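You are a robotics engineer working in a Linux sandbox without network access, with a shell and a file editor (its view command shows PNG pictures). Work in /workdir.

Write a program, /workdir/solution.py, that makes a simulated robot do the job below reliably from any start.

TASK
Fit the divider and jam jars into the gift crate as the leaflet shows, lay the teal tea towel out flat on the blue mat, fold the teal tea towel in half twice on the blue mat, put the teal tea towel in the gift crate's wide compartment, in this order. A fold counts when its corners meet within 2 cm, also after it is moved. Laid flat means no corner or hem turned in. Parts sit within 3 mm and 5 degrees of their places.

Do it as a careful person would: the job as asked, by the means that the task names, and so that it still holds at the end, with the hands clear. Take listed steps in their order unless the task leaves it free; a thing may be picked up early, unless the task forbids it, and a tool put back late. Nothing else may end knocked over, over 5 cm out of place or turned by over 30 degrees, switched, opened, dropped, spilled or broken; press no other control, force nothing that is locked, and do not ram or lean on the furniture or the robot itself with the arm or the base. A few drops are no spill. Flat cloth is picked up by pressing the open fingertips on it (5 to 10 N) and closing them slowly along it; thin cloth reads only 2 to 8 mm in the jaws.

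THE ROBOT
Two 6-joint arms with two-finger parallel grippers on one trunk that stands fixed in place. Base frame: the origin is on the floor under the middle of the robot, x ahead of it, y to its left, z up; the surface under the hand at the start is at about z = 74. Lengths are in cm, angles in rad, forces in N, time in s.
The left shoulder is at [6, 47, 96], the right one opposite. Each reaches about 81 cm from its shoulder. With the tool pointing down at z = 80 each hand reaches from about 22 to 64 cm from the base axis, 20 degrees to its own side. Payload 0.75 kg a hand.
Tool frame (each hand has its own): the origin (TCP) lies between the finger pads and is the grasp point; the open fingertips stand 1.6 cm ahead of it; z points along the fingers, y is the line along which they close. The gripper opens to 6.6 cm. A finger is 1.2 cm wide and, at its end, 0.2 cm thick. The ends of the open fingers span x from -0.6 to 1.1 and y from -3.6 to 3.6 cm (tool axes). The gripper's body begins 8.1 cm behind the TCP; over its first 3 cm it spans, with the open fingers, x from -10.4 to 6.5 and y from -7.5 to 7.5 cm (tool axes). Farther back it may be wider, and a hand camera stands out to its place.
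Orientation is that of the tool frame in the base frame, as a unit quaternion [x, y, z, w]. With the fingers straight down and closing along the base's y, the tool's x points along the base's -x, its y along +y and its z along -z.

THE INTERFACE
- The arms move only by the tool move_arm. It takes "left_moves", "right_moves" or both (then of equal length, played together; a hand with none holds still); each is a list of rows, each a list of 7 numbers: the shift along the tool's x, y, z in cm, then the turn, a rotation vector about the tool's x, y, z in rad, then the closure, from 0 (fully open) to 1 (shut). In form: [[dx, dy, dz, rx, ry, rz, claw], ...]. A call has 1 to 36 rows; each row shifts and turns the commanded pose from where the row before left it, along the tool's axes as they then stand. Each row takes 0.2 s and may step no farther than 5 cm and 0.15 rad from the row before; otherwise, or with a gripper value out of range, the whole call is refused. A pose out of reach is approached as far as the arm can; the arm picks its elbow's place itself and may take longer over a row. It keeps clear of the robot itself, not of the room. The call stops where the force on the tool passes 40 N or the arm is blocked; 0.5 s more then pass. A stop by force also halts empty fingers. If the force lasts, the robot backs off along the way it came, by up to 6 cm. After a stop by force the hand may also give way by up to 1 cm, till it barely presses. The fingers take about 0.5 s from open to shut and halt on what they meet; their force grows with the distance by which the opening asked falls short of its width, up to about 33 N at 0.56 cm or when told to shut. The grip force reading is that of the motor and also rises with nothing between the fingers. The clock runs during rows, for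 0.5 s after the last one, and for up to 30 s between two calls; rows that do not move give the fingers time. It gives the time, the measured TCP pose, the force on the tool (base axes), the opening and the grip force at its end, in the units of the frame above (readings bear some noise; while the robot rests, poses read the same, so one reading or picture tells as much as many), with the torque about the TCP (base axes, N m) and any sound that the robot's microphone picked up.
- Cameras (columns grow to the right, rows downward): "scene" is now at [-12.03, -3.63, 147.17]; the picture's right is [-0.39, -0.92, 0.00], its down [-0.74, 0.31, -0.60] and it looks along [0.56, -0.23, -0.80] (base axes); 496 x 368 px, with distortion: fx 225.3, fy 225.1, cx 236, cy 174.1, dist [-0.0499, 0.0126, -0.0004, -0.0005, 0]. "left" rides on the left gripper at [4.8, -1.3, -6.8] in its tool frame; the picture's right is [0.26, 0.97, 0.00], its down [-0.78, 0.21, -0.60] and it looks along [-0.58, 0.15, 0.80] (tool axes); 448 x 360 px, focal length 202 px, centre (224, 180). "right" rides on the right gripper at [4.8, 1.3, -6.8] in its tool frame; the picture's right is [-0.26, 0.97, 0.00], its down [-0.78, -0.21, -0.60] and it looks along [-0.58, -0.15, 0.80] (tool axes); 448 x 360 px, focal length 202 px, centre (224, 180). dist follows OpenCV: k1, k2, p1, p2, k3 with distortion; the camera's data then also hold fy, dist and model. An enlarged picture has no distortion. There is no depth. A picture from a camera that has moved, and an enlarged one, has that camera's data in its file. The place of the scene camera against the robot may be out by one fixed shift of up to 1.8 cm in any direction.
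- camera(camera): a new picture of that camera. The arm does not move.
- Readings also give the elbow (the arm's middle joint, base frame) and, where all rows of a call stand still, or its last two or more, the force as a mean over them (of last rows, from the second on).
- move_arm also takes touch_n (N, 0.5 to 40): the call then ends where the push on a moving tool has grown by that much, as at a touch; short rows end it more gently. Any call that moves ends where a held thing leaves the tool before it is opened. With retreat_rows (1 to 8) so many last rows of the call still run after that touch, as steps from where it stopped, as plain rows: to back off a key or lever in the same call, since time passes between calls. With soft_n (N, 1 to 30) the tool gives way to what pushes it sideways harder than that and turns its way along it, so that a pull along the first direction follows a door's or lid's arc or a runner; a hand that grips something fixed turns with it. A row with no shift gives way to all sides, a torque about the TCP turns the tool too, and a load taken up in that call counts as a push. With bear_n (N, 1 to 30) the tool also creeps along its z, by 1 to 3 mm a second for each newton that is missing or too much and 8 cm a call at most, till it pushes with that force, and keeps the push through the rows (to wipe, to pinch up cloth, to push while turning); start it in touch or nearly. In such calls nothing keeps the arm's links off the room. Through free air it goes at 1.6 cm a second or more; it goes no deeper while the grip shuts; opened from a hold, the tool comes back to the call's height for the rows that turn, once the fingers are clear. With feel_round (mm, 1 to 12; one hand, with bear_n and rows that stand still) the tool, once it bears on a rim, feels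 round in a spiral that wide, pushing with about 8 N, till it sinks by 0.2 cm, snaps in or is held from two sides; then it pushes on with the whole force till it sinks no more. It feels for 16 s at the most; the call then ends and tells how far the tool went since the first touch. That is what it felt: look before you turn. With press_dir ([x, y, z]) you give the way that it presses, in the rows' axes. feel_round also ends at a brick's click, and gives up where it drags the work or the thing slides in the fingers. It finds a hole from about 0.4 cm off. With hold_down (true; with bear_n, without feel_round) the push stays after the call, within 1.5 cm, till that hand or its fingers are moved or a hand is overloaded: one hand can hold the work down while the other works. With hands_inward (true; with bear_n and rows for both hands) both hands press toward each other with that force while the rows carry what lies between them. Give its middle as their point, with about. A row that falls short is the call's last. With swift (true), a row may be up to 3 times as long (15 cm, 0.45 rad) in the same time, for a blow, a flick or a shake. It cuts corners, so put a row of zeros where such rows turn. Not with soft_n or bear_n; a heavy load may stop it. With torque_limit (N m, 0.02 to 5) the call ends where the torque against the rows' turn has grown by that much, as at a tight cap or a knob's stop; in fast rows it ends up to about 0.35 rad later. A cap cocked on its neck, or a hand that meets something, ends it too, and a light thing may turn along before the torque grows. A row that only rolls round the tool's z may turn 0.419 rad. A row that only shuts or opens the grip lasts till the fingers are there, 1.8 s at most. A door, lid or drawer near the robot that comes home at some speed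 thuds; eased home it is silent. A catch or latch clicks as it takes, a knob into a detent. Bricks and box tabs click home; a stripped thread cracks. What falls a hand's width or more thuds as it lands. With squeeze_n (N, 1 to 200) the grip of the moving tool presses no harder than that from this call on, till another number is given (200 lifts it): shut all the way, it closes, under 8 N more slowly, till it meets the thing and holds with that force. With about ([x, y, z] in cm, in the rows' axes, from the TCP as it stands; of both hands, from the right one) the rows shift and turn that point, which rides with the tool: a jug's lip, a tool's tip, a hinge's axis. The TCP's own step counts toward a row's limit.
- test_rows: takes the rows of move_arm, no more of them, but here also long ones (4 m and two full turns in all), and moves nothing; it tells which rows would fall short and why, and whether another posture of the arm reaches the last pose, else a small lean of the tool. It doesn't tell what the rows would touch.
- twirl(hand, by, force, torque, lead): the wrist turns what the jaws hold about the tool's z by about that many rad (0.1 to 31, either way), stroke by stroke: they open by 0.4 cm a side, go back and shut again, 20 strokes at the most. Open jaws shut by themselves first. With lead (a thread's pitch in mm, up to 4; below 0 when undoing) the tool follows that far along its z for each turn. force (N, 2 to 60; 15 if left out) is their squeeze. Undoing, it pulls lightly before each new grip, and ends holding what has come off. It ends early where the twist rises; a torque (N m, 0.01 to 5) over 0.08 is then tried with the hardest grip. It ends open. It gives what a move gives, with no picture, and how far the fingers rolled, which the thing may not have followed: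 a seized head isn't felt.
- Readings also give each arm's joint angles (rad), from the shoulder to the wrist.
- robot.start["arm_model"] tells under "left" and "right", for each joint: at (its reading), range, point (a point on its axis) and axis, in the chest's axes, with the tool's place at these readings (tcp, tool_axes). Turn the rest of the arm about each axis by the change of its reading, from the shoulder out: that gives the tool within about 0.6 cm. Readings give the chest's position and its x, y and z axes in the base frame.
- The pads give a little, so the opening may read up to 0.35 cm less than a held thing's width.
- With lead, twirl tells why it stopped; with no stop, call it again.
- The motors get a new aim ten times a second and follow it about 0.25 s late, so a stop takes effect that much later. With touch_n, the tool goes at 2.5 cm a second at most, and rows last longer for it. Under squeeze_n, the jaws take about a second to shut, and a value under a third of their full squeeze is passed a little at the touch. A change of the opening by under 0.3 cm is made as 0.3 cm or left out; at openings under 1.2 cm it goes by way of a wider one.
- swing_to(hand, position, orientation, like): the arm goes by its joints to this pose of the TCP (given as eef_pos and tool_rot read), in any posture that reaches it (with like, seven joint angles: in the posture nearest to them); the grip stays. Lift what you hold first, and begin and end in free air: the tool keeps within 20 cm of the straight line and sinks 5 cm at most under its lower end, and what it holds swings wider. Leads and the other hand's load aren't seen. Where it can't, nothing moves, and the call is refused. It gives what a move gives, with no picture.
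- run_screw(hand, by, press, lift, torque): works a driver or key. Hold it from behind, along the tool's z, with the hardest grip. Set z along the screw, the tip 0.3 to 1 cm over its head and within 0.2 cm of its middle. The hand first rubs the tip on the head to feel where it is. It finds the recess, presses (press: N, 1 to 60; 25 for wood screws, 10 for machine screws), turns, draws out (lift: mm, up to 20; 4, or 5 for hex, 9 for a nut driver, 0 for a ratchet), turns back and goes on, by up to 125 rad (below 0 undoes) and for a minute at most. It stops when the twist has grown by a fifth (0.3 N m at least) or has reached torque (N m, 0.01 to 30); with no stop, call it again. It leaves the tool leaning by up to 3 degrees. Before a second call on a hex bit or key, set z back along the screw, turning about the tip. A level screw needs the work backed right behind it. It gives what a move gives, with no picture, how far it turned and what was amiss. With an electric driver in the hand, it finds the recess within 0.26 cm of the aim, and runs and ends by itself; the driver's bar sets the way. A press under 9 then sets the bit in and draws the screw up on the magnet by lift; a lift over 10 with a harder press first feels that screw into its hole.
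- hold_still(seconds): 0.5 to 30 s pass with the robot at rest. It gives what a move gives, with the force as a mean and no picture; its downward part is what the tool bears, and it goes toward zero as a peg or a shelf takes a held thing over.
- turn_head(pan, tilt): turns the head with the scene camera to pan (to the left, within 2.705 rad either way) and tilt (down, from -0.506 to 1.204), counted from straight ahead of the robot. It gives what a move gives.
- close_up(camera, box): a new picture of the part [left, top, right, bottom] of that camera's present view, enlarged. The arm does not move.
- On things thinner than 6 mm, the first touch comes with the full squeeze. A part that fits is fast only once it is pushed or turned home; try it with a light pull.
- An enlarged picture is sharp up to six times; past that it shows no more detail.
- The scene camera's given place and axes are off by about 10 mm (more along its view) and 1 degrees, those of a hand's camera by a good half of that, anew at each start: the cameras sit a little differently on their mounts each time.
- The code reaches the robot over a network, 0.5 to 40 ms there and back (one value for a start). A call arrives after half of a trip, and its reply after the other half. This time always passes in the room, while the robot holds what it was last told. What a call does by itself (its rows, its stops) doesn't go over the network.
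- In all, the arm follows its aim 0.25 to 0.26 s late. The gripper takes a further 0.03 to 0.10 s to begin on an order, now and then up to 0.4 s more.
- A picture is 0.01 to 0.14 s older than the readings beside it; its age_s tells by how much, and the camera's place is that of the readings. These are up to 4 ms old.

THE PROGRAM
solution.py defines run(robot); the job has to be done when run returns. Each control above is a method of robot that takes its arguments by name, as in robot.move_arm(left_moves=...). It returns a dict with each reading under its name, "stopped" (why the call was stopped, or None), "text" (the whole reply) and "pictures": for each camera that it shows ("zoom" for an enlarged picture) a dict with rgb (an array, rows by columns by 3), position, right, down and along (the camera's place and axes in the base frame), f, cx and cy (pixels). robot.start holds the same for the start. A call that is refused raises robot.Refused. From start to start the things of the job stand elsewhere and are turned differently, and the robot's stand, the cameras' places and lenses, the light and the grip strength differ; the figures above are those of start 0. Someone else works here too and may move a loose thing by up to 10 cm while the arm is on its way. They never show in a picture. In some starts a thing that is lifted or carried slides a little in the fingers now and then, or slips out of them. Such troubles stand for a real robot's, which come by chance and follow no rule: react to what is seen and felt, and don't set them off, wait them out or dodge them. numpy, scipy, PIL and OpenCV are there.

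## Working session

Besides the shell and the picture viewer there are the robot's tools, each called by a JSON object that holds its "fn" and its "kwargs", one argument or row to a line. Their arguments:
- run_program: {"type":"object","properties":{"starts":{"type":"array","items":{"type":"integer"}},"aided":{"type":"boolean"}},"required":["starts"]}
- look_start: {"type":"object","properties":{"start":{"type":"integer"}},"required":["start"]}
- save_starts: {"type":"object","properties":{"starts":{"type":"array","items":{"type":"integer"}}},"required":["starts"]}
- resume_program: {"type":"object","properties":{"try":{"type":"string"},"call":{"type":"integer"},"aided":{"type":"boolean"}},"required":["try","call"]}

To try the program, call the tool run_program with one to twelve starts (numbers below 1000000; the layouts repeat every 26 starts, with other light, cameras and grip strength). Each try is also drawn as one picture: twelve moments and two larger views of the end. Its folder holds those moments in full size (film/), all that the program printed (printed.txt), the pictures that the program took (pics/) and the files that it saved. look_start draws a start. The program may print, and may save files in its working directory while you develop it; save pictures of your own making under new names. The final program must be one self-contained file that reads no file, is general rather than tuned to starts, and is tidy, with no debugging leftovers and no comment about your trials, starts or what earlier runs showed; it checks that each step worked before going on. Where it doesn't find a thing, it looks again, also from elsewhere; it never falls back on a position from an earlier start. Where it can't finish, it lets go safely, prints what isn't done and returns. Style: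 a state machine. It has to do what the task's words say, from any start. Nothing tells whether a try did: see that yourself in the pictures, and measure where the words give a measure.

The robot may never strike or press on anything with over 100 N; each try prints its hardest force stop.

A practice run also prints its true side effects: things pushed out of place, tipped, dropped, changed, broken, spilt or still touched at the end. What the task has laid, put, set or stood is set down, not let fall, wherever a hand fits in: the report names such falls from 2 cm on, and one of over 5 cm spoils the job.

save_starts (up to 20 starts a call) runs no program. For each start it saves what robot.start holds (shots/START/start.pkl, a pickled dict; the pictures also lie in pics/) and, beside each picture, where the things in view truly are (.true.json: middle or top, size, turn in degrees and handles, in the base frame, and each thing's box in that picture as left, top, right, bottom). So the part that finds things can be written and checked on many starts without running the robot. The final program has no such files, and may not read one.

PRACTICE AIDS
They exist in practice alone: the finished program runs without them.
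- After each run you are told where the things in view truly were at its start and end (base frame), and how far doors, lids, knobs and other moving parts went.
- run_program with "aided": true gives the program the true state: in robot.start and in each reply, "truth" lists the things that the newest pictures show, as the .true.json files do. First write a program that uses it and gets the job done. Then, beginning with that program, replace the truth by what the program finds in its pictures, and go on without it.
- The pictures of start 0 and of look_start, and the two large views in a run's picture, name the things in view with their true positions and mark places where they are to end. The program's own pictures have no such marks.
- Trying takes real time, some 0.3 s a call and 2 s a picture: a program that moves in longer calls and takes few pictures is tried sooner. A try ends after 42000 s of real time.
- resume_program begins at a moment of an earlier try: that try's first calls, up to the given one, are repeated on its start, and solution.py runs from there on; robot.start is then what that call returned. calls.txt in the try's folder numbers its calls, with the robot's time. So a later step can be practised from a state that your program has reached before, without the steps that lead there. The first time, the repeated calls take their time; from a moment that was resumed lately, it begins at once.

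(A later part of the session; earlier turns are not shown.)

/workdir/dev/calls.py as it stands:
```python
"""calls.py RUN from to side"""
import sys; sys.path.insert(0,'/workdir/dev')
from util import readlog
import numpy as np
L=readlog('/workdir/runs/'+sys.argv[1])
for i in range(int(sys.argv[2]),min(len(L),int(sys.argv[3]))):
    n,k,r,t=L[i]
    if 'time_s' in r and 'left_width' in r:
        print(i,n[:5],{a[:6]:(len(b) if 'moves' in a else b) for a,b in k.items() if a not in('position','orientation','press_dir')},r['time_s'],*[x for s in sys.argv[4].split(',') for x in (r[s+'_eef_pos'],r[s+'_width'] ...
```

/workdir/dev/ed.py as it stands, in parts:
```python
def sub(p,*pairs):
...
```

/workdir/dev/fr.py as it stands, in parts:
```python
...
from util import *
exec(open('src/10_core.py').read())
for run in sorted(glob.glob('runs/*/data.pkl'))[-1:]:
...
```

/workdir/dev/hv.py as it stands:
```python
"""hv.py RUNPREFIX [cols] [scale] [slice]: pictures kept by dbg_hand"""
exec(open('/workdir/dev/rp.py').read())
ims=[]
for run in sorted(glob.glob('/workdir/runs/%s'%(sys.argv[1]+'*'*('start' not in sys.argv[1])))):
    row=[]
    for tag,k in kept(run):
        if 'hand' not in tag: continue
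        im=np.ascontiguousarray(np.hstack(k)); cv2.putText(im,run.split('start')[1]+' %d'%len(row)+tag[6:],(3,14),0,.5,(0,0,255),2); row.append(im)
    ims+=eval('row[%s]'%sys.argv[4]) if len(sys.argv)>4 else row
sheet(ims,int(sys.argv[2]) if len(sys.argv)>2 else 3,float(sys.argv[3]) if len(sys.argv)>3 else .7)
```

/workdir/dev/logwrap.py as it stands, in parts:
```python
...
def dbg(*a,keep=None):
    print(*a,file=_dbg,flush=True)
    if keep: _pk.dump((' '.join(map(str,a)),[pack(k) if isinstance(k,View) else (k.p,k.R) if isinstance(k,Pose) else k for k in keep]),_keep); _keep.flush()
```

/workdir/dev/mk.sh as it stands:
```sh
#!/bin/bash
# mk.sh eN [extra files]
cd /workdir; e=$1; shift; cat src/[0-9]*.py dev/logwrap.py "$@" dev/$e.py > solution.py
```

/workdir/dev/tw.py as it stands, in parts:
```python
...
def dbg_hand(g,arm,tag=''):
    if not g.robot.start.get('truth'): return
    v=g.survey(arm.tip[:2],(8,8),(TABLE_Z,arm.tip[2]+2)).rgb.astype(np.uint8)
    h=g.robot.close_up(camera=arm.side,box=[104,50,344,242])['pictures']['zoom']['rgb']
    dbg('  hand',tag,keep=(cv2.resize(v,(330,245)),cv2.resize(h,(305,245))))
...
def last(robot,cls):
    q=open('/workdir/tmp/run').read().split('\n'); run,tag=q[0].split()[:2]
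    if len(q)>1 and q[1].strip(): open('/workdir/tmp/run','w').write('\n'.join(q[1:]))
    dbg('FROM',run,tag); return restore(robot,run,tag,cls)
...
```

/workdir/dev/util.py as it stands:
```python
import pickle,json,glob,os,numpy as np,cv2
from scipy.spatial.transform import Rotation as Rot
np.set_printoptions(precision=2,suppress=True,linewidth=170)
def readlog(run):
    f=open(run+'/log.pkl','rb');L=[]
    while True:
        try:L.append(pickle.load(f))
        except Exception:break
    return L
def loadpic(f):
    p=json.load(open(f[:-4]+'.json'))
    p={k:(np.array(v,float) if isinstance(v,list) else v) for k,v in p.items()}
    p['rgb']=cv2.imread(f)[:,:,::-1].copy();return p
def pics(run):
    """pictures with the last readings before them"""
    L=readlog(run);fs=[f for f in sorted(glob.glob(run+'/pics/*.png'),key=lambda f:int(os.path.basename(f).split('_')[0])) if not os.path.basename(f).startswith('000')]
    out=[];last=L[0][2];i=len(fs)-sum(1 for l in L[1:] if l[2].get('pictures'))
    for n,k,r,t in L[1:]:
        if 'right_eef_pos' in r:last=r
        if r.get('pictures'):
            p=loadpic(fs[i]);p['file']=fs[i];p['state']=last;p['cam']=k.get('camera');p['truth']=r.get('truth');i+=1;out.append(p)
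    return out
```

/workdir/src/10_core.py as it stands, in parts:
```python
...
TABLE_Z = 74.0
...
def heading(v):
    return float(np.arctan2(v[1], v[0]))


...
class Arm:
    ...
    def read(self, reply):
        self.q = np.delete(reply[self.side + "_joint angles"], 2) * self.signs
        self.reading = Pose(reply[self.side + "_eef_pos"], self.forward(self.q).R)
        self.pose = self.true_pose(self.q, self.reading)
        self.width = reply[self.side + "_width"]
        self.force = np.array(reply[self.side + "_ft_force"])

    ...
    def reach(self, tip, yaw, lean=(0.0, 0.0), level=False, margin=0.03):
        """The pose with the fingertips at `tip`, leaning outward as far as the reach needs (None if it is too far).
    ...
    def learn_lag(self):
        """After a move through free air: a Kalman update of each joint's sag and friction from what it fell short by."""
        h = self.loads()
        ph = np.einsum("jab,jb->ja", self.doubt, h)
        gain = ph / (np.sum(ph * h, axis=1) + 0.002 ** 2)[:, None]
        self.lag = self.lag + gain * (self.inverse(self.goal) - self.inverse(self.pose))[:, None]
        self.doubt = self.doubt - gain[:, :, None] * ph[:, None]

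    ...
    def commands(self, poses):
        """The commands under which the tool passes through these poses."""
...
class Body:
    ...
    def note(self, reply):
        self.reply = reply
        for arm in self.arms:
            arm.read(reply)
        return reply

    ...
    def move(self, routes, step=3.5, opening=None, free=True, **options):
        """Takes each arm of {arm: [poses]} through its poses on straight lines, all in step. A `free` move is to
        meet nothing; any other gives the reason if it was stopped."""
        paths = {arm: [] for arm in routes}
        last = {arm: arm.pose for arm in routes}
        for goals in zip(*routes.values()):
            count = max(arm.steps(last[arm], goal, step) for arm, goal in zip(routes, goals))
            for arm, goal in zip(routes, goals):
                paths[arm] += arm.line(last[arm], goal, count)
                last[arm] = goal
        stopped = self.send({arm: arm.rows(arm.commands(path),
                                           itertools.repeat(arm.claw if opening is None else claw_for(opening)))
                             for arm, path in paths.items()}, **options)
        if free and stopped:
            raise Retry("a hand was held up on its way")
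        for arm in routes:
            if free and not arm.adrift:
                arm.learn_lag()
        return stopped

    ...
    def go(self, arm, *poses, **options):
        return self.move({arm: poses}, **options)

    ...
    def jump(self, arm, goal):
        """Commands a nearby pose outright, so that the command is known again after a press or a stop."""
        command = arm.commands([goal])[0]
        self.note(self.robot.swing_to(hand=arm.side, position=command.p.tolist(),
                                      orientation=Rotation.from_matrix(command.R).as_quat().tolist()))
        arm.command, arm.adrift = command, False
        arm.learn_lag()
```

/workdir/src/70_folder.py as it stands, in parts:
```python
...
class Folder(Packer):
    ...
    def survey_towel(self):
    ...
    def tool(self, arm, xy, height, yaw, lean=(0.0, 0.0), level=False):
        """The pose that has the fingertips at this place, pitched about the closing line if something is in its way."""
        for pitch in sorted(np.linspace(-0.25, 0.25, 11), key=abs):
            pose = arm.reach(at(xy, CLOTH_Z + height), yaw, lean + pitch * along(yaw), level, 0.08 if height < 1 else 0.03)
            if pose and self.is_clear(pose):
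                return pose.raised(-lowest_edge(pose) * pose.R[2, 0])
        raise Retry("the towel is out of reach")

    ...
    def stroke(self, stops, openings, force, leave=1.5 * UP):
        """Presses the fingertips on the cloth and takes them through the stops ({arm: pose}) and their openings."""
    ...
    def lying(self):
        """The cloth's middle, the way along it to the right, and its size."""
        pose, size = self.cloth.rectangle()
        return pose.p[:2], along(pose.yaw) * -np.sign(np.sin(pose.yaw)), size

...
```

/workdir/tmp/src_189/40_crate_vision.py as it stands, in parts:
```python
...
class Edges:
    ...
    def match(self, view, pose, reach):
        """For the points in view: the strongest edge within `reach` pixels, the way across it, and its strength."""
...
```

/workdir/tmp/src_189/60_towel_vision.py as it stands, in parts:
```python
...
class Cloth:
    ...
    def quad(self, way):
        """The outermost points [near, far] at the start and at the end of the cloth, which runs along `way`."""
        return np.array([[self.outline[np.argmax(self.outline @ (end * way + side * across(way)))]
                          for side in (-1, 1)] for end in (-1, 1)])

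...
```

View /workdir/tmp/m.png

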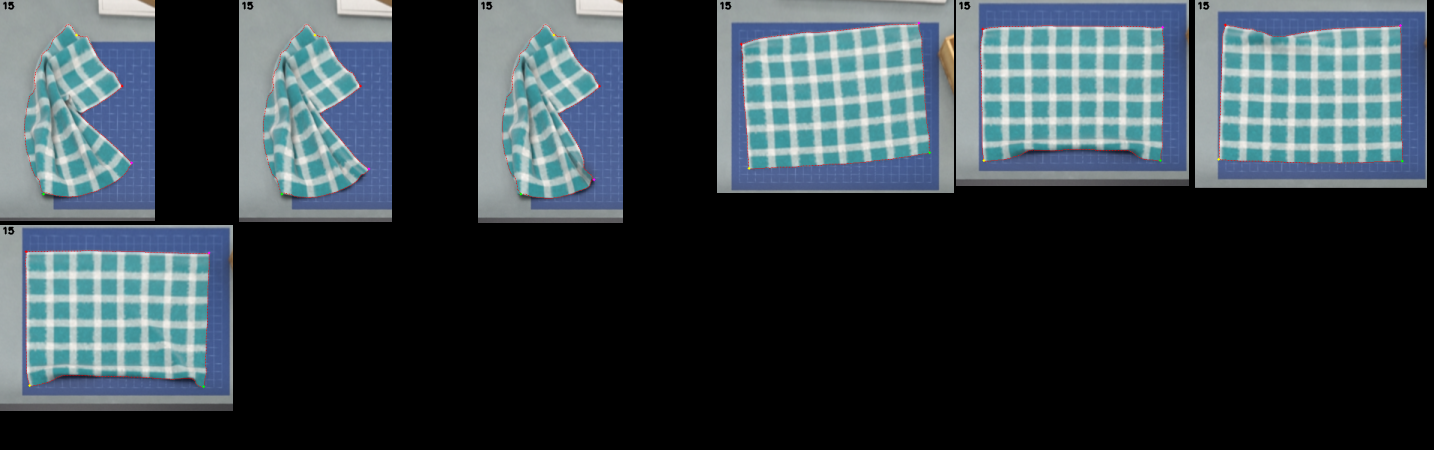

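```bash
cd /workdir; grep -E "edges|^T .* (see|laid)" runs/193*/dbg.txt | cut -c1-200; python3 dev/calls.py 193_start15 3 23 left,right | cut -c1-170; python3 dev/hv.py 193_start15 4 0.62 2:18
```

```text
T 3 see w 1.51 5.29 top 78.6 open 0.48 [[54.7, 1.8, 74.1], [67.4, 13.2, 74.1], [27.7, 21.4, 74.1], [35.5, -0.6, 74.1]] gaps []
  edges [23.2 10.1] [38.1 34.3] 8.3
T 23 see w 4.01 3.99 top 78.6 open 0.48 [[54.7, 1.8, 74.1], [67.4, 13.2, 74.1], [27.6, 21.4, 74.1], [34.0, -0.3, 74.1]] gaps []
  edges [22.3 11.8] [35.2 34.8] 7.6
T 43 see w 4.01 4.03 top 78.6 open 0.46 [[54.7, 1.8, 74.1], [67.4, 13.2, 74.1], [27.6, 21.4, 74.1], [31.3, 3.1, 74.1]] gaps []
  edges [ 6.  17.7] [41.6 37.9] 7.1
T 63 laid w 0.23 0.19 top 76.1 open 0.9 [[56.7, 15.7, 74.1], [28.4, 16.6, 74.1], [29.9, -28.5, 74.1], [57.9, -28.2, 75.1]] gaps []
T 77 see w 5.5 5.98 top 75.5 open 0.98 [[60.4, 16.4, 74.1], [29.3, 14.5, 74.1], [33.2, -30.7, 74.1], [65.6, -27.9, 74.1]] gaps []
  edges [32.1 31. ] [44.2 45. ] 1.4
T 96 laid w 0.23 0.21 top 76.7 open 0.88 [[59.8, 18.1, 74.1], [31.6, 17.9, 74.1], [31.7, -27.2, 74.1], [60.6, -26.9, 74.1]] gaps []
T 110 see w 6.01 6.05 top 75.8 open 0.96 [[59.3, 17.9, 74.1], [26.4, 17.7, 74.1], [26.4, -26.5, 74.1], [59.8, -27.0, 74.1]] gaps []
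  edges [33.  32.9] [44.8 44. ] 2.8
T 129 laid w 0.23 0.23 top 77.0 open 0.9 [[56.7, 18.1, 74.1], [26.6, 18.8, 74.1], [26.3, -27.0, 74.1], [56.2, -27.0, 74.1]] gaps []
T 143 see w 5.96 5.96 top 76.7 open 0.98 [[62.4, 17.0, 74.1], [28.8, 18.7, 74.1], [28.4, -27.2, 74.1], [62.2, -26.7, 74.1]] gaps []
  edges [33.4 33.3] [43.6 45.7] 2.1
T 162 laid w 0.21 0.21 top 76.4 open 0.9 [[61.2, 18.4, 74.1], [31.4, 17.4, 74.1], [31.6, -27.0, 74.1], [61.4, -27.3, 74.2]] gaps []
T 176 see w 5.96 6.05 top 75.9 open 0.96 [[59.8, 17.9, 74.1], [26.3, 17.1, 74.1], [26.0, -26.5, 74.1], [59.4, -27.8, 74.2]] gaps []
  edges [33.  33.1] [45.7 43.5] 2.7
5 move_ {'right_': 21} 303.0 [29.91, 58.3, 105.49] 1.51 0.1 [-9.7, -3.4, -6.7] [34.14, 3.02, 78.52] 4.49 0.0 [3.0, 3.9, 4.0]  
7 move_ {'right_': 2} 304.0 [29.92, 58.3, 105.49] 1.51 0.1 [-10.0, -3.0, -7.0] [34.18, 3.01, 76.66] 4.49 0.0 [2.6, 5.2, 4.1]  
8 move_ {'right_': 24, 'bear_n': 5} 309.4 [29.92, 58.3, 105.49] 1.51 0.0 [-8.5, -2.8, -7.6] [33.02, 4.11, 75.87] 0.23 30.7 [-1.3, -7.1, 10.8]  
9 swing {'hand': 'right'} 310.2 [29.92, 58.3, 105.49] 1.51 0.1 [-9.2, -3.7, -7.0] [32.58, 4.29, 77.38] 0.23 31.2 [-1.0, -2.5, -6.9]  
12 move_ {'left_m': 36} 318.0 [49.53, 16.47, 89.05] 4.01 0.2 [-11.2, 10.7, 0.9] [32.58, 4.29, 77.42] 0.23 31.1 [0.8, -1.8, -6.9]  
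13 move_ {'left_m': 12} 321.0 [54.78, 4.77, 78.51] 4.01 0.1 [3.6, -4.1, 3.8] [32.57, 4.3, 77.42] 0.23 31.4 [-0.5, -1.1, -6.7]  
14 move_ {'left_m': 2} 321.7 [54.78, 4.8, 77.9] 4.01 0.1 [-1.7, 0.8, 4.5] [32.57, 4.3, 77.42] 0.23 30.6 [1.0, -0.7, -7.4]  
15 move_ {'right_': 3} 322.5 [54.79, 4.8, 77.9] 4.01 0.1 [-1.6, 1.5, 5.3] [32.57, 4.3, 77.42] 0.23 30.9 [0.4, -0.5, -7.2]  
16 move_ {'right_': 5} 324.4 [54.79, 4.81, 77.89] 4.01 0.1 [-1.3, 0.2, 4.8] [32.59, 4.55, 77.85] 3.99 0.0 [11.1, 21.1, -5.1]  
17 move_ {'left_m': 36, 'right_': 36} 325.4 [54.87, 5.02, 81.1] 4.01 0.1 [19.4, -18.9, -5.3] [32.8, 4.97, 82.2] 3.99 0.0 [10.7, 19.0, -5.6]  
18 move_ {'left_m': 36, 'right_': 36} 333.3 [31.23, 55.3, 105.37] 4.01 0.1 [0.1, -1.0, -8.6] [29.57, -54.22, 104.96] 3.99 0.1 [-7.7, 3.7, -8.0]  
19 move_ {'left_m': 2, 'right_': 2} 334.2 [29.74, 58.44, 106.15] 4.01 0.1 [-7.4, -4.1, -8.2] [29.44, -58.02, 105.87] 3.99 0.1 [-8.3, 4.8, -8.5]  
20 swing {'hand': 'left'} 335.0 [29.89, 58.29, 105.49] 4.01 0.0 [0.6, 0.3, 5.8] [29.44, -58.11, 105.93] 3.99 0.1 [-8.3, 5.6, -7.1]  
21 swing {'hand': 'right'} 335.8 [29.88, 58.28, 105.39] 4.01 0.0 [1.2, 1.0, 7.0] [30.0, -57.92, 105.47] 3.99 0.0 [-7.3, 2.1, -4.1]  
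```

View /workdir/tmp/m.png

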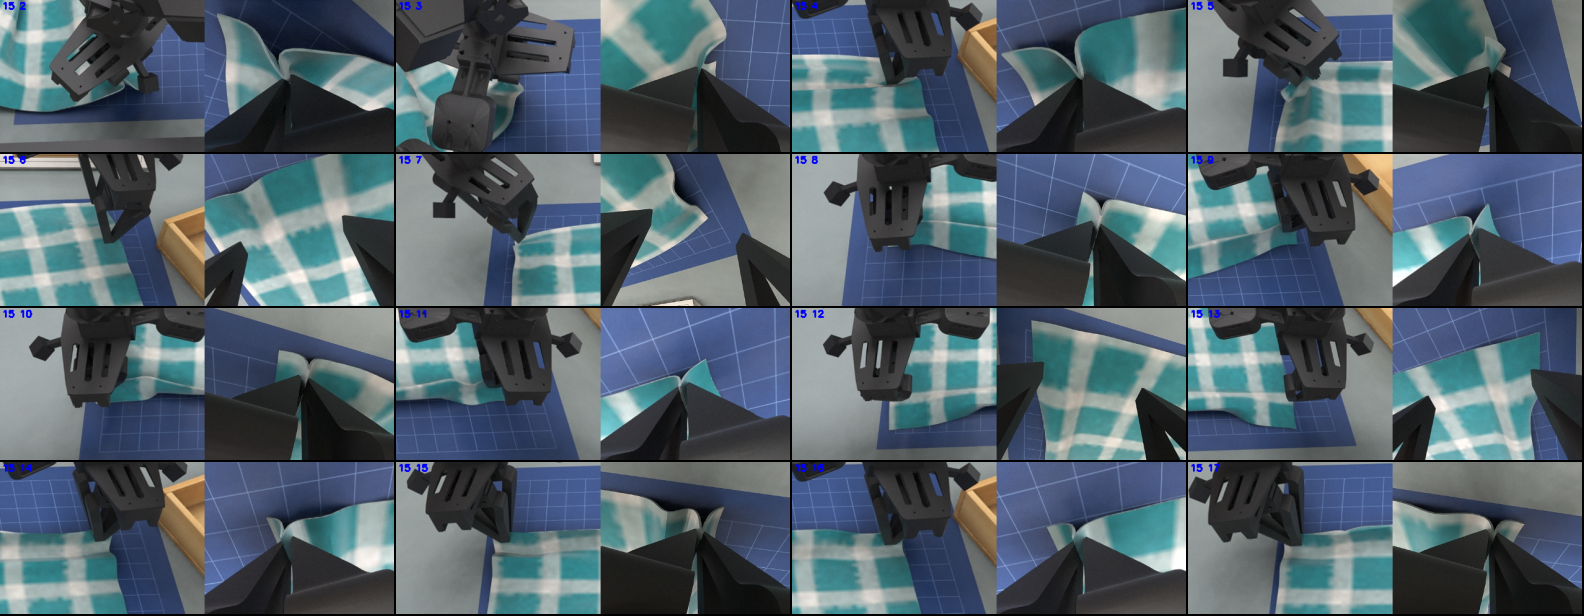

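```bash
cd /workdir; cat > dev/sp.py <<'E'
import sys,glob,re
for pre in sys.argv[1:]:
  for d in sorted(glob.glob('/workdir/runs/'+pre+'*')):
    out=[];on=False;cur=[];top=''
    for l in open(d+'/dbg.txt'):
        if l.startswith('STATE spread'): on=True;cur=[]
        elif l.startswith('STATE first'): break
        elif on and l.startswith('pinch'): w=l.split(); cur.append(w[1][0]+w[2])
        elif on and re.match('T .* see',l): top=l.split('top ')[1][:4]
        elif on and l.startswith('  edges'):
            v=re.findall(r'[\d.]+',l); out.append('slide' if cur and float(cur[0][1:])>1.3 and len(cur)==1 else ' '.join(cur)+' > %s/%s %s/%s f%s t%s'%(*v,top)); on=False
    if out: print(d.split('/')[-1].replace('_start','/'),' | '.join(out))
E
ls runs | sed 's/_.*//' | uniq -c | awk '$1>3{printf "%s(%s) ",$2,$1}'; echo; python3 dev/sp.py 16 17 18
```

```text
076(12) 090(4) 091(6) 092(4) 094(4) 095(8) 097(6) 098(6) 104(5) 105(4) 106(4) 107(4) 109(4) 110(8) 114(4) 115(4) 168(12) 185(12) 189(12) 
168/0 slide | r0.22 l0.22 > 33.2/33.3 44.8/44.9 f0.7 t74.6
168/1 slide | r0.25 l0.44 > 33./30.7 45.4/45. f1.9 t76.3 | r0.26 l0.25 > 33./30.3 44.5/44.9 f3.0 t76.1 | l0.25 r0.24 > 33.4/32.7 45.4/43.5 f3.3 t76.8 | l0.26 r0.25 > 26.7/33.4 45.5/45.3 f3.7 t76.1 | r0.26 l0.26 > 33.2/33.3 44.9/45.5 f0.4 t74.6
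168/10 slide | r0.0 r0.18 l0.24 > 30.3/32.9 44.7/45.1 f1.9 t75.2 | l0.24 r0.24 > 32.1/33.1 43.7/44.5 f2.1 t74.8 | l0.24 r0.24 > 32.1/33.3 43.8/44. f2.7 t76.2 | l0.24 r0.24 > 32.2/33.1 43.6/44.7 f2.1 t74.6 | l0.24 r0.24 > 32.2/33.1 43.6/44.8 f2.2 t74.6
168/11 slide | r0.25 l0.42 > 33.2/33. 45.1/44.8 f0.8 t74.6
168/12 slide | r0.24 l0.32 > 32.9/33.3 45.1/44.9 f0.6 t74.7
168/2 slide | r0.26 l0.26 > 33./33.1 45.4/44.9 f0.5 t74.6
168/3 slide | r0.23 l0.22 > 32.9/33.2 45.1/44.6 f0.6 t74.7
168/4 slide | r0.27 l0.23 > 33.2/33.2 45./44.6 f0.8 t74.8
168/5 slide | r0.29 l0.22 > 33.2/33.1 44.7/45.1 f0.8 t74.7
168/6 slide | r0.26 l0.23 > 33.1/33.1 45.2/44.9 f0.8 t74.7
168/7 slide | r0.22 l0.21 > 33.1/33.1 45.7/44.8 f0.4 t74.6
185/13 slide | r0.27 l0.2 > 33.2/33.1 44.8/45. f0.7 t74.6
185/14 slide | r0.18 l0.22 > 33./33. 45.4/44.5 f0.5 t74.6
185/15 slide | r0.23 l3.95 > 21.8/11.6 35./35.1 f7.5 t78.7 | r0.21 l3.99 > 20.7/12. 36.6/35.3 f7.1 t78.8 | r0.23 l3.99 > 6.3/16.3 43.1/38.9 f6.7 t78.9 | r0.21 l0.17 > 33./31.5 44./44.5 f1.0 t75.6 | l0.23 r0.25 > 33.5/32.9 45.2/45.1 f0.2 t74.7
185/16 slide | r0.25 l0.21 > 33./33.3 45./45. f0.7 t75.0
185/17 slide | r0.22 l0.2 > 32.7/33.3 45.3/44.6 f0.5 t74.7
185/18 slide | r0.27 l0.34 > 33.1/33.1 45.1/44.9 f0.6 t74.5
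185/19 slide | r0.25 l0.25 > 32.7/33.3 45./45. f1.1 t74.7
185/20 slide | r0.25 l0.22 > 32.7/33. 45.4/44.8 f0.6 t74.6
185/21 slide | r0.0 r0.29 l0.22 > 32.9/33. 45.1/44.6 f0.5 t74.7
185/22 slide | r0.24 l0.19 > 33./33.1 44.5/45.2 f0.6 t74.8
185/23 slide | r0.25 l0.18 > 33.1/33. 45.2/45. f1.0 t74.6
185/9 slide | r0.24 l0.21 > 33./33. 45.1/45.1 f1.0 t74.7
189/1 slide | r0.36 l0.22 > 33./33.2 45.2/44.8 f0.6 t74.8
189/10 slide | r0.24 l0.21 > 33.1/33.4 44.6/45.1 f0.9 t74.6
189/14 slide | r0.24 l0.21 > 32.9/33.1 45./45.1 f0.6 t74.6
189/15 slide | r0.21 l4.01 > 21.9/10.1 38./34.2 f8.1 t78.6 | r0.0 > 22.1/10.1 37.8/34.2 f8.1 t78.6 | r0.0 > 22.3/9.9 37.8/34.5 f8.0 t78.6 | slide | r0.21 l3.99 > 18./8.3 36.8/38.3 f7.1 t78.6
189/16 slide | r0.24 l0.21 > 33.1/33.5 44.9/44.9 f0.7 t74.9
189/17 slide | r0.24 l0.22 > 32.9/33.1 45.4/44.6 f0.6 t74.6
189/18 slide | r0.27 l0.38 > 33./33.1 45./45.1 f0.8 t75.0
189/20 slide | r0.25 l0.31 > 32.9/33.3 44.7/44.9 f0.8 t75.0
189/23 slide | r0.25 l0.22 > 32.8/32.7 42.6/45. f1.8 t75.3 | l0.25 r0.25 > 33.2/31.9 45.1/43.6 f3.1 t76.1 | r0.25 l0.25 > 33.1/33.2 44.8/45.3 f0.9 t74.6
189/24 slide | r0.25 l0.22 > 33.2/33. 44.6/45.1 f0.8 t74.6
189/25 slide | r0.24 l0.19 > 33./33.2 45.1/45. f0.9 t74.9
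```

```bash
cd /workdir; head -3 runs/193_start15/calls.txt | cut -c1-200; tail -2 runs/193_start15/calls.txt | cut -c1-200; ls runs/193_start15 | tr '\n' ' '; cat dev/hv.py; cat > dev/u3.py <<'E'
def run(robot):
    g,_=last(robot,Job); g.note(robot.start)
    g.survey_towel(); a=g.right
    for y in (-22,-10):
        g.go(a,a.reach(np.array([28,y,TABLE_Z+3.5]),np.pi/2,(0,0.7)),opening=6.6); dbg_hand(g,a)
E
echo "193_start15 110" > tmp/run; bash dev/mk.sh u3 dev/tw.py
```

```text
1 4.4 s move_arm
2 5.6 s turn_head
3 5.7 s camera
387 586.0 s close_up
388 587.1 s move_arm
calls.txt dbg.txt film film.png keep.pkl log.pkl pics printed.txt snap_0.pkl snap_107.pkl snap_110.pkl snap_140.pkl snap_143.pkl snap_16.pkl snap_173.pkl snap_23.pkl snap_3.pkl snap_36.pkl snap_43.pkl snap_74.pkl snap_77.pkl solution.py """hv.py RUNPREFIX [cols] [scale] [slice]: pictures kept by dbg_hand"""
exec(open('/workdir/dev/rp.py').read())
ims=[]
for run in sorted(glob.glob('/workdir/runs/%s'%(sys.argv[1]+'*'*('start' not in sys.argv[1])))):
    row=[]
    for tag,k in kept(run):
        if 'hand' not in tag: continue
        im=np.ascontiguousarray(np.hstack(k)); cv2.putText(im,run.split('start')[1]+' %d'%len(row)+tag[6:],(3,14),0,.5,(0,0,255),2); row.append(im)
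    ims+=eval('row[%s]'%sys.argv[4]) if len(sys.argv)>4 else row
sheet(ims,int(sys.argv[2]) if len(sys.argv)>2 else 3,float(sys.argv[3]) if len(sys.argv)>3 else .7)
```

{"fn": "resume_program", "kwargs": {
  "try": "193_start15",
  "call": 321,
  "aided": true
}}

```text
start 15: the program ran to its end; ended at 492 s after 9 calls; force stops 0; side effects: none; picture: runs/194_start15/film.png
truly, at the start (base frame, cm): crate divider middle [51.0, -53.6, 77.0], turned 111.0 degrees; strawberry jam jar middle [42.5, -44.3, 78.0], turned 111.0 degrees; quince jam jar middle [40.9, -51.9, 78.0], turned 111.0 degrees; gooseberry jam jar middle [50.9, -41.0, 78.0], turned 111.0 degrees; rhubarb jam jar middle [57.3, -45.5, 78.0], turned 111.0 degrees; blackberry jam jar middle [49.1, -48.7, 78.0], turned 111.0 degrees; teal tea towel middle [47.2, 18.5, 75.5], its own corners [[54.6, 1.9, 74.1], [67.5, 13.2, 74.1], [27.9, 21.2, 74.1], [34.3, 10.1, 74.1]], 37% lying open; blue mat top [45.0, -7.0, 74.0], turned -90.0 degrees; gift crate's wide compartment top [48.8, -48.0, 74.6], turned 111.0 degrees; gift crate middle [50.1, -51.3, 76.1], turned 111.0 degrees
truly, at the end (base frame, cm): crate divider middle [53.3, -58.6, 77.0], turned 112.0 degrees; strawberry jam jar middle [64.4, -58.0, 78.0], turned 112.0 degrees; quince jam jar middle [59.4, -59.9, 78.0], turned 112.0 degrees; rhubarb jam jar middle [49.5, -63.9, 78.0], turned 112.0 degrees; blackberry jam jar middle [44.5, -65.7, 78.0], turned 118.0 degrees; teal tea towel middle [43.4, -4.4, 74.2], its own corners [[59.3, 17.9, 74.1], [26.4, 17.7, 74.1], [26.4, -26.5, 74.1], [59.8, -27.0, 74.1]], 96% lying open; blue mat top [45.0, -7.0, 74.0], turned -90.0 degrees
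```

```bash
cd /workdir; python3 dev/hv.py 194_start15 2 1.2
```

```text
(no output)
```

View /workdir/tmp/m.png

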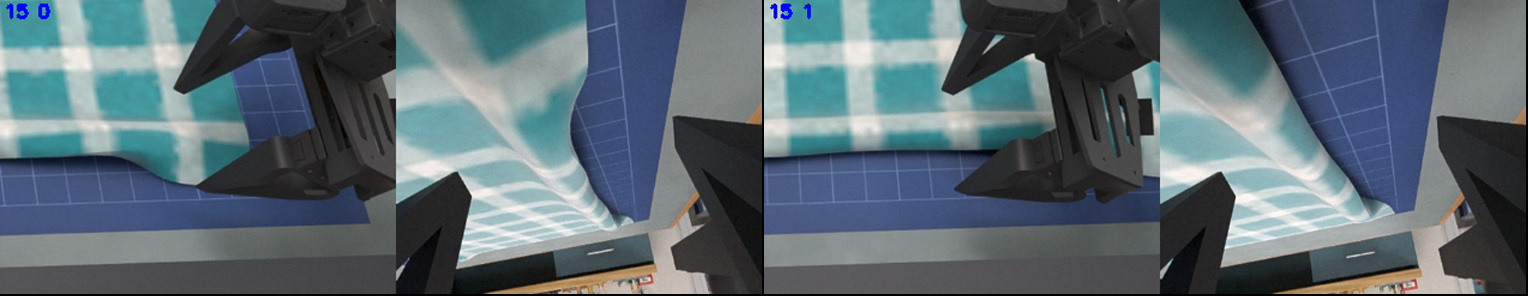

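```bash
cd /workdir; cat > dev/u3.py <<'E'
def wipe(g,spots,shifts,force=3,opening=1.5):
    # spots {arm:xy}
    def pose(arm,t):
        xy=spots[arm]+t*np.array(shifts[arm]); return g.tool(arm,xy,0,heading(spots[arm]-arm.shoulder[:2]),level=True)
    ts=np.linspace(0,1,14)
    g.stroke([{a:pose(a,t) for a in spots} for t in ts],[opening]*len(ts),force)
def run(robot):
    A=open('/workdir/tmp/run').readline().split()[2:]
    g,_=last(robot,Job); g.note(robot.start)
    g.survey_towel(); q=g.cloth.quad(g.lying()[1]); L,R=g.left,g.right
    (nl,fl),(nr,fr)=q
    for a in A:
        exec(a); g.survey_towel(); (nl,fl),(nr,fr)=g.cloth.quad(g.lying()[1])
E
cat > tmp/run <<'E'
193_start15 110 wipe(g,{L:nl+(1.2,-2.2),R:nr+(1.2,2.2)},{L:(0,1.5),R:(0,-1.5)})
193_start15 110 wipe(g,{L:nl+(9,-12),R:nr+(9,12)},{L:(4,0.3),R:(4,-0.3)})
193_start15 77 wipe(g,{L:fl+(-1,-1.5)},{L:(3,0.5)})
E
bash dev/mk.sh u3 dev/tw.py
```

```text
(no output)
```

{"fn": "resume_program", "kwargs": {
  "try": "193_start15",
  "call": 321,
  "aided": true
}}

```text
start 15: the program ran to its end; ended at 500 s after 16 calls; force stops 0; side effects: none; picture: runs/195_start15/film.png
truly, at the start (base frame, cm): crate divider middle [51.0, -53.6, 77.0], turned 111.0 degrees; strawberry jam jar middle [42.5, -44.3, 78.0], turned 111.0 degrees; quince jam jar middle [40.9, -51.9, 78.0], turned 111.0 degrees; gooseberry jam jar middle [50.9, -41.0, 78.0], turned 111.0 degrees; rhubarb jam jar middle [57.3, -45.5, 78.0], turned 111.0 degrees; blackberry jam jar middle [49.1, -48.7, 78.0], turned 111.0 degrees; teal tea towel middle [47.2, 18.5, 75.5], its own corners [[54.6, 1.9, 74.1], [67.5, 13.2, 74.1], [27.9, 21.2, 74.1], [34.3, 10.1, 74.1]], 37% lying open; blue mat top [45.0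, -7.0, 74.0], turned -90.0 degrees; gift crate's wide compartment top [48.8, -48.0, 74.6], turned 111.0 degrees; gift crate middle [50.1, -51.3, 76.1], turned 111.0 degrees
truly, at the end (base frame, cm): crate divider middle [53.3, -58.6, 77.0], turned 112.0 degrees; strawberry jam jar middle [64.4, -58.0, 78.0], turned 112.0 degrees; quince jam jar middle [59.4, -59.9, 78.0], turned 112.0 degrees; gooseberry jam jar middle [54.5, -61.8, 78.0], turned 112.0 degrees; rhubarb jam jar middle [49.5, -63.9, 78.0], turned 112.0 degrees; blackberry jam jar middle [44.5, -65.7, 78.0], turned 118.0 degrees; teal tea towel middle [43.2, -4.7, 74.1], its own corners [[59.0, 17.8, 74.1], [26.2, 17.9, 74.1], [26.7, -27.8, 74.1], [59.8, -27.0, 74.1]], 100% lying open; blue mat top [45.0, -7.0, 74.0], turned -90.0 degrees; gift crate's wide compartment top [49.0, -48.2, 74.6], turned 112.0 degrees; gift crate middle [50.4, -51.5, 76.1], turned 112.0 degrees
```

{"fn": "resume_program", "kwargs": {
  "try": "193_start15",
  "call": 321,
  "aided": true
}}

```text
start 15: the program crashed; ended at 495 s after 8 calls; force stops 0; side effects: jc towel is still touched; picture: runs/196_start15/film.png
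truly, at the start (base frame, cm): crate divider middle [51.0, -53.6, 77.0], turned 111.0 degrees; strawberry jam jar middle [42.5, -44.3, 78.0], turned 111.0 degrees; quince jam jar middle [40.9, -51.9, 78.0], turned 111.0 degrees; gooseberry jam jar middle [50.9, -41.0, 78.0], turned 111.0 degrees; rhubarb jam jar middle [57.3, -45.5, 78.0], turned 111.0 degrees; blackberry jam jar middle [49.1, -48.7, 78.0], turned 111.0 degrees; teal tea towel middle [47.2, 18.5, 75.5], its own corners [[54.6, 1.9, 74.1], [67.5, 13.2, 74.1], [27.9, 21.2, 74.1], [34.3, 10.1, 74.1]], 37% lying open; blue mat top [45.0, -7.0, 74.0], turned -90.0 degrees; gift crate's wide compartment top [48.8, -48.0, 74.6], turned 111.0 degrees; gift crate middle [50.1, -51.3, 76.1], turned 111.0 degrees
truly, at the end (base frame, cm): crate divider middle [53.3, -58.6, 77.0], turned 112.0 degrees; rhubarb jam jar middle [49.5, -63.9, 78.0], turned 112.0 degrees; blackberry jam jar middle [44.5, -65.7, 78.0], turned 118.0 degrees; teal tea towel middle [44.7, -4.4, 74.3], its own corners [[59.3, 17.9, 74.1], [29.6, 17.9, 74.1], [28.4, -25.7, 74.1], [59.8, -27.0, 74.1]], 90% lying open; blue mat top [45.0, -7.0, 74.0], turned -90.0 degrees; gift crate's wide compartment top [49.0, -48.2, 74.6], turned 112.0 degrees; gift crate middle [50.4, -51.5, 76.1], turned 112.0 degrees; jam gift leaflet middle [81.1, -13.9, 87.3], turned -93.0 degrees
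Traceback (most recent call last):
  File "solution.py", line 2024, in run
    exec(a); g.survey_towel(); (nl,fl),(nr,fr)=g.cloth.quad(g.lying()[1])
    ~~~~^^^
  File "<string>", line 1, in <module>
  File "solution.py", line 2017, in wipe
    g.stroke([{a:pose(a,t) for a in spots} for t in ts],[opening]*len(ts),force)
    ~~~~~~~~^^^^^^^^^^^^^^^^^^^^^^^^^^^^^^^^^^^^^^^^^^^^^^^^^^^^^^^^^^^^^^^^^^^^
  File "solution.py", line 1460, in stroke
    self.jump(arm, pose.shifted(leave))
    ~~~~~~~~~^^^^^^^^^^^^^^^^^^^^^^^^^^
  File "solution.py", line 352, in jump
    self.note(self.robot.swing_to(hand=arm.side, position=command.p.tolist(),
              ~~~~~~~~~~~~~~~~~~~^^^^^^^^^^^^^^^^^^^^^^^^^^^^^^^^^^^^^^^^^^^^
  File "solution.py", line 1929, in f
    t = _tm.time(); s.n += 1; r = getattr(s.r, name)(**k); s.truth = r.get('truth')
                                  ~~~~~~~~~~~~~~~~~~^^^^^
Refused: it found no way there; nothing moved
```

{"fn": "resume_program", "kwargs": {
  "try": "193_start15",
  "call": 288,
  "aided": true
}}

```text
start 15: the program ran to its end; ended at 451 s after 13 calls; force stops 0; side effects: none; picture: runs/197_start15/film.png
truly, at the start (base frame, cm): crate divider middle [51.0, -53.6, 77.0], turned 111.0 degrees; strawberry jam jar middle [42.5, -44.3, 78.0], turned 111.0 degrees; quince jam jar middle [40.9, -51.9, 78.0], turned 111.0 degrees; gooseberry jam jar middle [50.9, -41.0, 78.0], turned 111.0 degrees; rhubarb jam jar middle [57.3, -45.5, 78.0], turned 111.0 degrees; blackberry jam jar middle [49.1, -48.7, 78.0], turned 111.0 degrees; teal tea towel middle [47.2, 18.5, 75.5], its own corners [[54.6, 1.9, 74.1], [67.5, 13.2, 74.1], [27.9, 21.2, 74.1], [34.3, 10.1, 74.1]], 37% lying open; blue mat top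 [45.0, -7.0, 74.0], turned -90.0 degrees; gift crate's wide compartment top [48.8, -48.0, 74.6], turned 111.0 degrees; gift crate middle [50.1, -51.3, 76.1], turned 111.0 degrees
truly, at the end (base frame, cm): crate divider middle [53.3, -58.6, 77.0], turned 112.0 degrees; strawberry jam jar middle [64.4, -58.0, 78.0], turned 112.0 degrees; quince jam jar middle [59.4, -59.9, 78.0], turned 112.0 degrees; gooseberry jam jar middle [54.5, -61.8, 78.0], turned 112.0 degrees; rhubarb jam jar middle [49.5, -63.9, 78.0], turned 112.0 degrees; blackberry jam jar middle [44.5, -65.7, 78.0], turned 118.0 degrees; teal tea towel middle [48.2, -6.5, 74.1], its own corners [[63.8, 16.5, 74.1], [31.0, 15.5, 74.1], [33.2, -29.7, 74.1], [65.6, -28.1, 74.1]], 98% lying open; blue mat top [45.0, -7.0, 74.0], turned -90.0 degrees; gift crate's wide compartment top [49.0, -48.2, 74.6], turned 112.0 degrees; gift crate middle [50.4, -51.5, 76.1], turned 112.0 degrees
```

```bash
cd /workdir; grep -hE "FROM|edges|^T .* see|^pinch" runs/19[567]*/dbg.txt | cut -c1-160; cat dev/tv.py
```

```text
FROM 193_start15 110
T 3 see w 6.01 6.05 top 75.8 open 0.96 [[59.3, 17.9, 74.1], [26.4, 17.7, 74.1], [26.4, -26.5, 74.1], [59.8, -27.0, 74.1]] gaps []
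  edges [33.2 32.8] [44.8 43.9] 2.8
pinch left 1.49 [ 0.07 -0.8   0.14] lean 0.00
pinch right 1.45 [0.06 0.6  0.1 ] lean 0.00
T 16 see w 1.51 1.47 top 74.9 open 1.0 [[59.0, 17.8, 74.1], [26.2, 17.9, 74.1], [26.7, -27.8, 74.1], [59.8, -27.0, 74.1]] gaps []
  edges [32.9 32.8] [44.6 45.3] 0.6
FROM 193_start15 110
T 3 see w 6.01 6.05 top 75.8 open 0.96 [[59.3, 17.9, 74.1], [26.4, 17.7, 74.1], [26.4, -26.5, 74.1], [59.8, -27.0, 74.1]] gaps []
  edges [33.2 32.8] [44.8 43.9] 2.8
pinch left 1.51 [-0.22 -0.03  0.11] lean 0.00
FROM 193_start15 77
T 3 see w 5.5 5.98 top 75.5 open 0.98 [[60.4, 16.4, 74.1], [29.3, 14.5, 74.1], [33.2, -30.7, 74.1], [65.6, -27.9, 74.1]] gaps []
  edges [32. 31.] [44.4 45.2] 1.4
pinch left 1.51 [-0.26 -0.39  0.1 ] lean 0.32
T 13 see w 1.49 5.98 top 75.1 open 0.98 [[63.8, 16.5, 74.1], [31.0, 15.5, 74.1], [33.2, -29.7, 74.1], [65.6, -28.1, 74.1]] gaps []
  edges [32.  32.7] [44.4 45. ] 0.8
"""tv.py RUNPREFIX [cols] [scale]: plan views kept by see()"""
exec(open('/workdir/dev/rp.py').read())
ims=[]
for run in sorted(glob.glob('/workdir/runs/'+sys.argv[1]+'_*'*('start' not in sys.argv[1])),key=lambda r:int(r.split('start')[1].split('_')[0])):
    for tag,k in kept(run):
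        if 'rect' not in tag: continue
        top,p0,out,oc=k; px=lambda p:((np.array(p)[...,:2]-p0)/.15)[...,::-1]
        im=dots(top,px(out),(255,0,0),0)
        if oc is not None:
            for c,col in zip(oc,((255,0,0),(255,255,0),(0,255,0),(255,0,255))): im=dots(im,px(c),col,2)
        im=np.ascontiguousarray(im[::-1,::-1]); cv2.putText(im,run.split('start')[1],(3,14),0,.5,(0,0,0),2); ims.append(im)
if len(sys.argv)>4: ims=eval('ims[%s]'%sys.argv[4])
sheet(ims,int(sys.argv[2]) if len(sys.argv)>2 else 4,float(sys.argv[3]) if len(sys.argv)>3 else .8)
```

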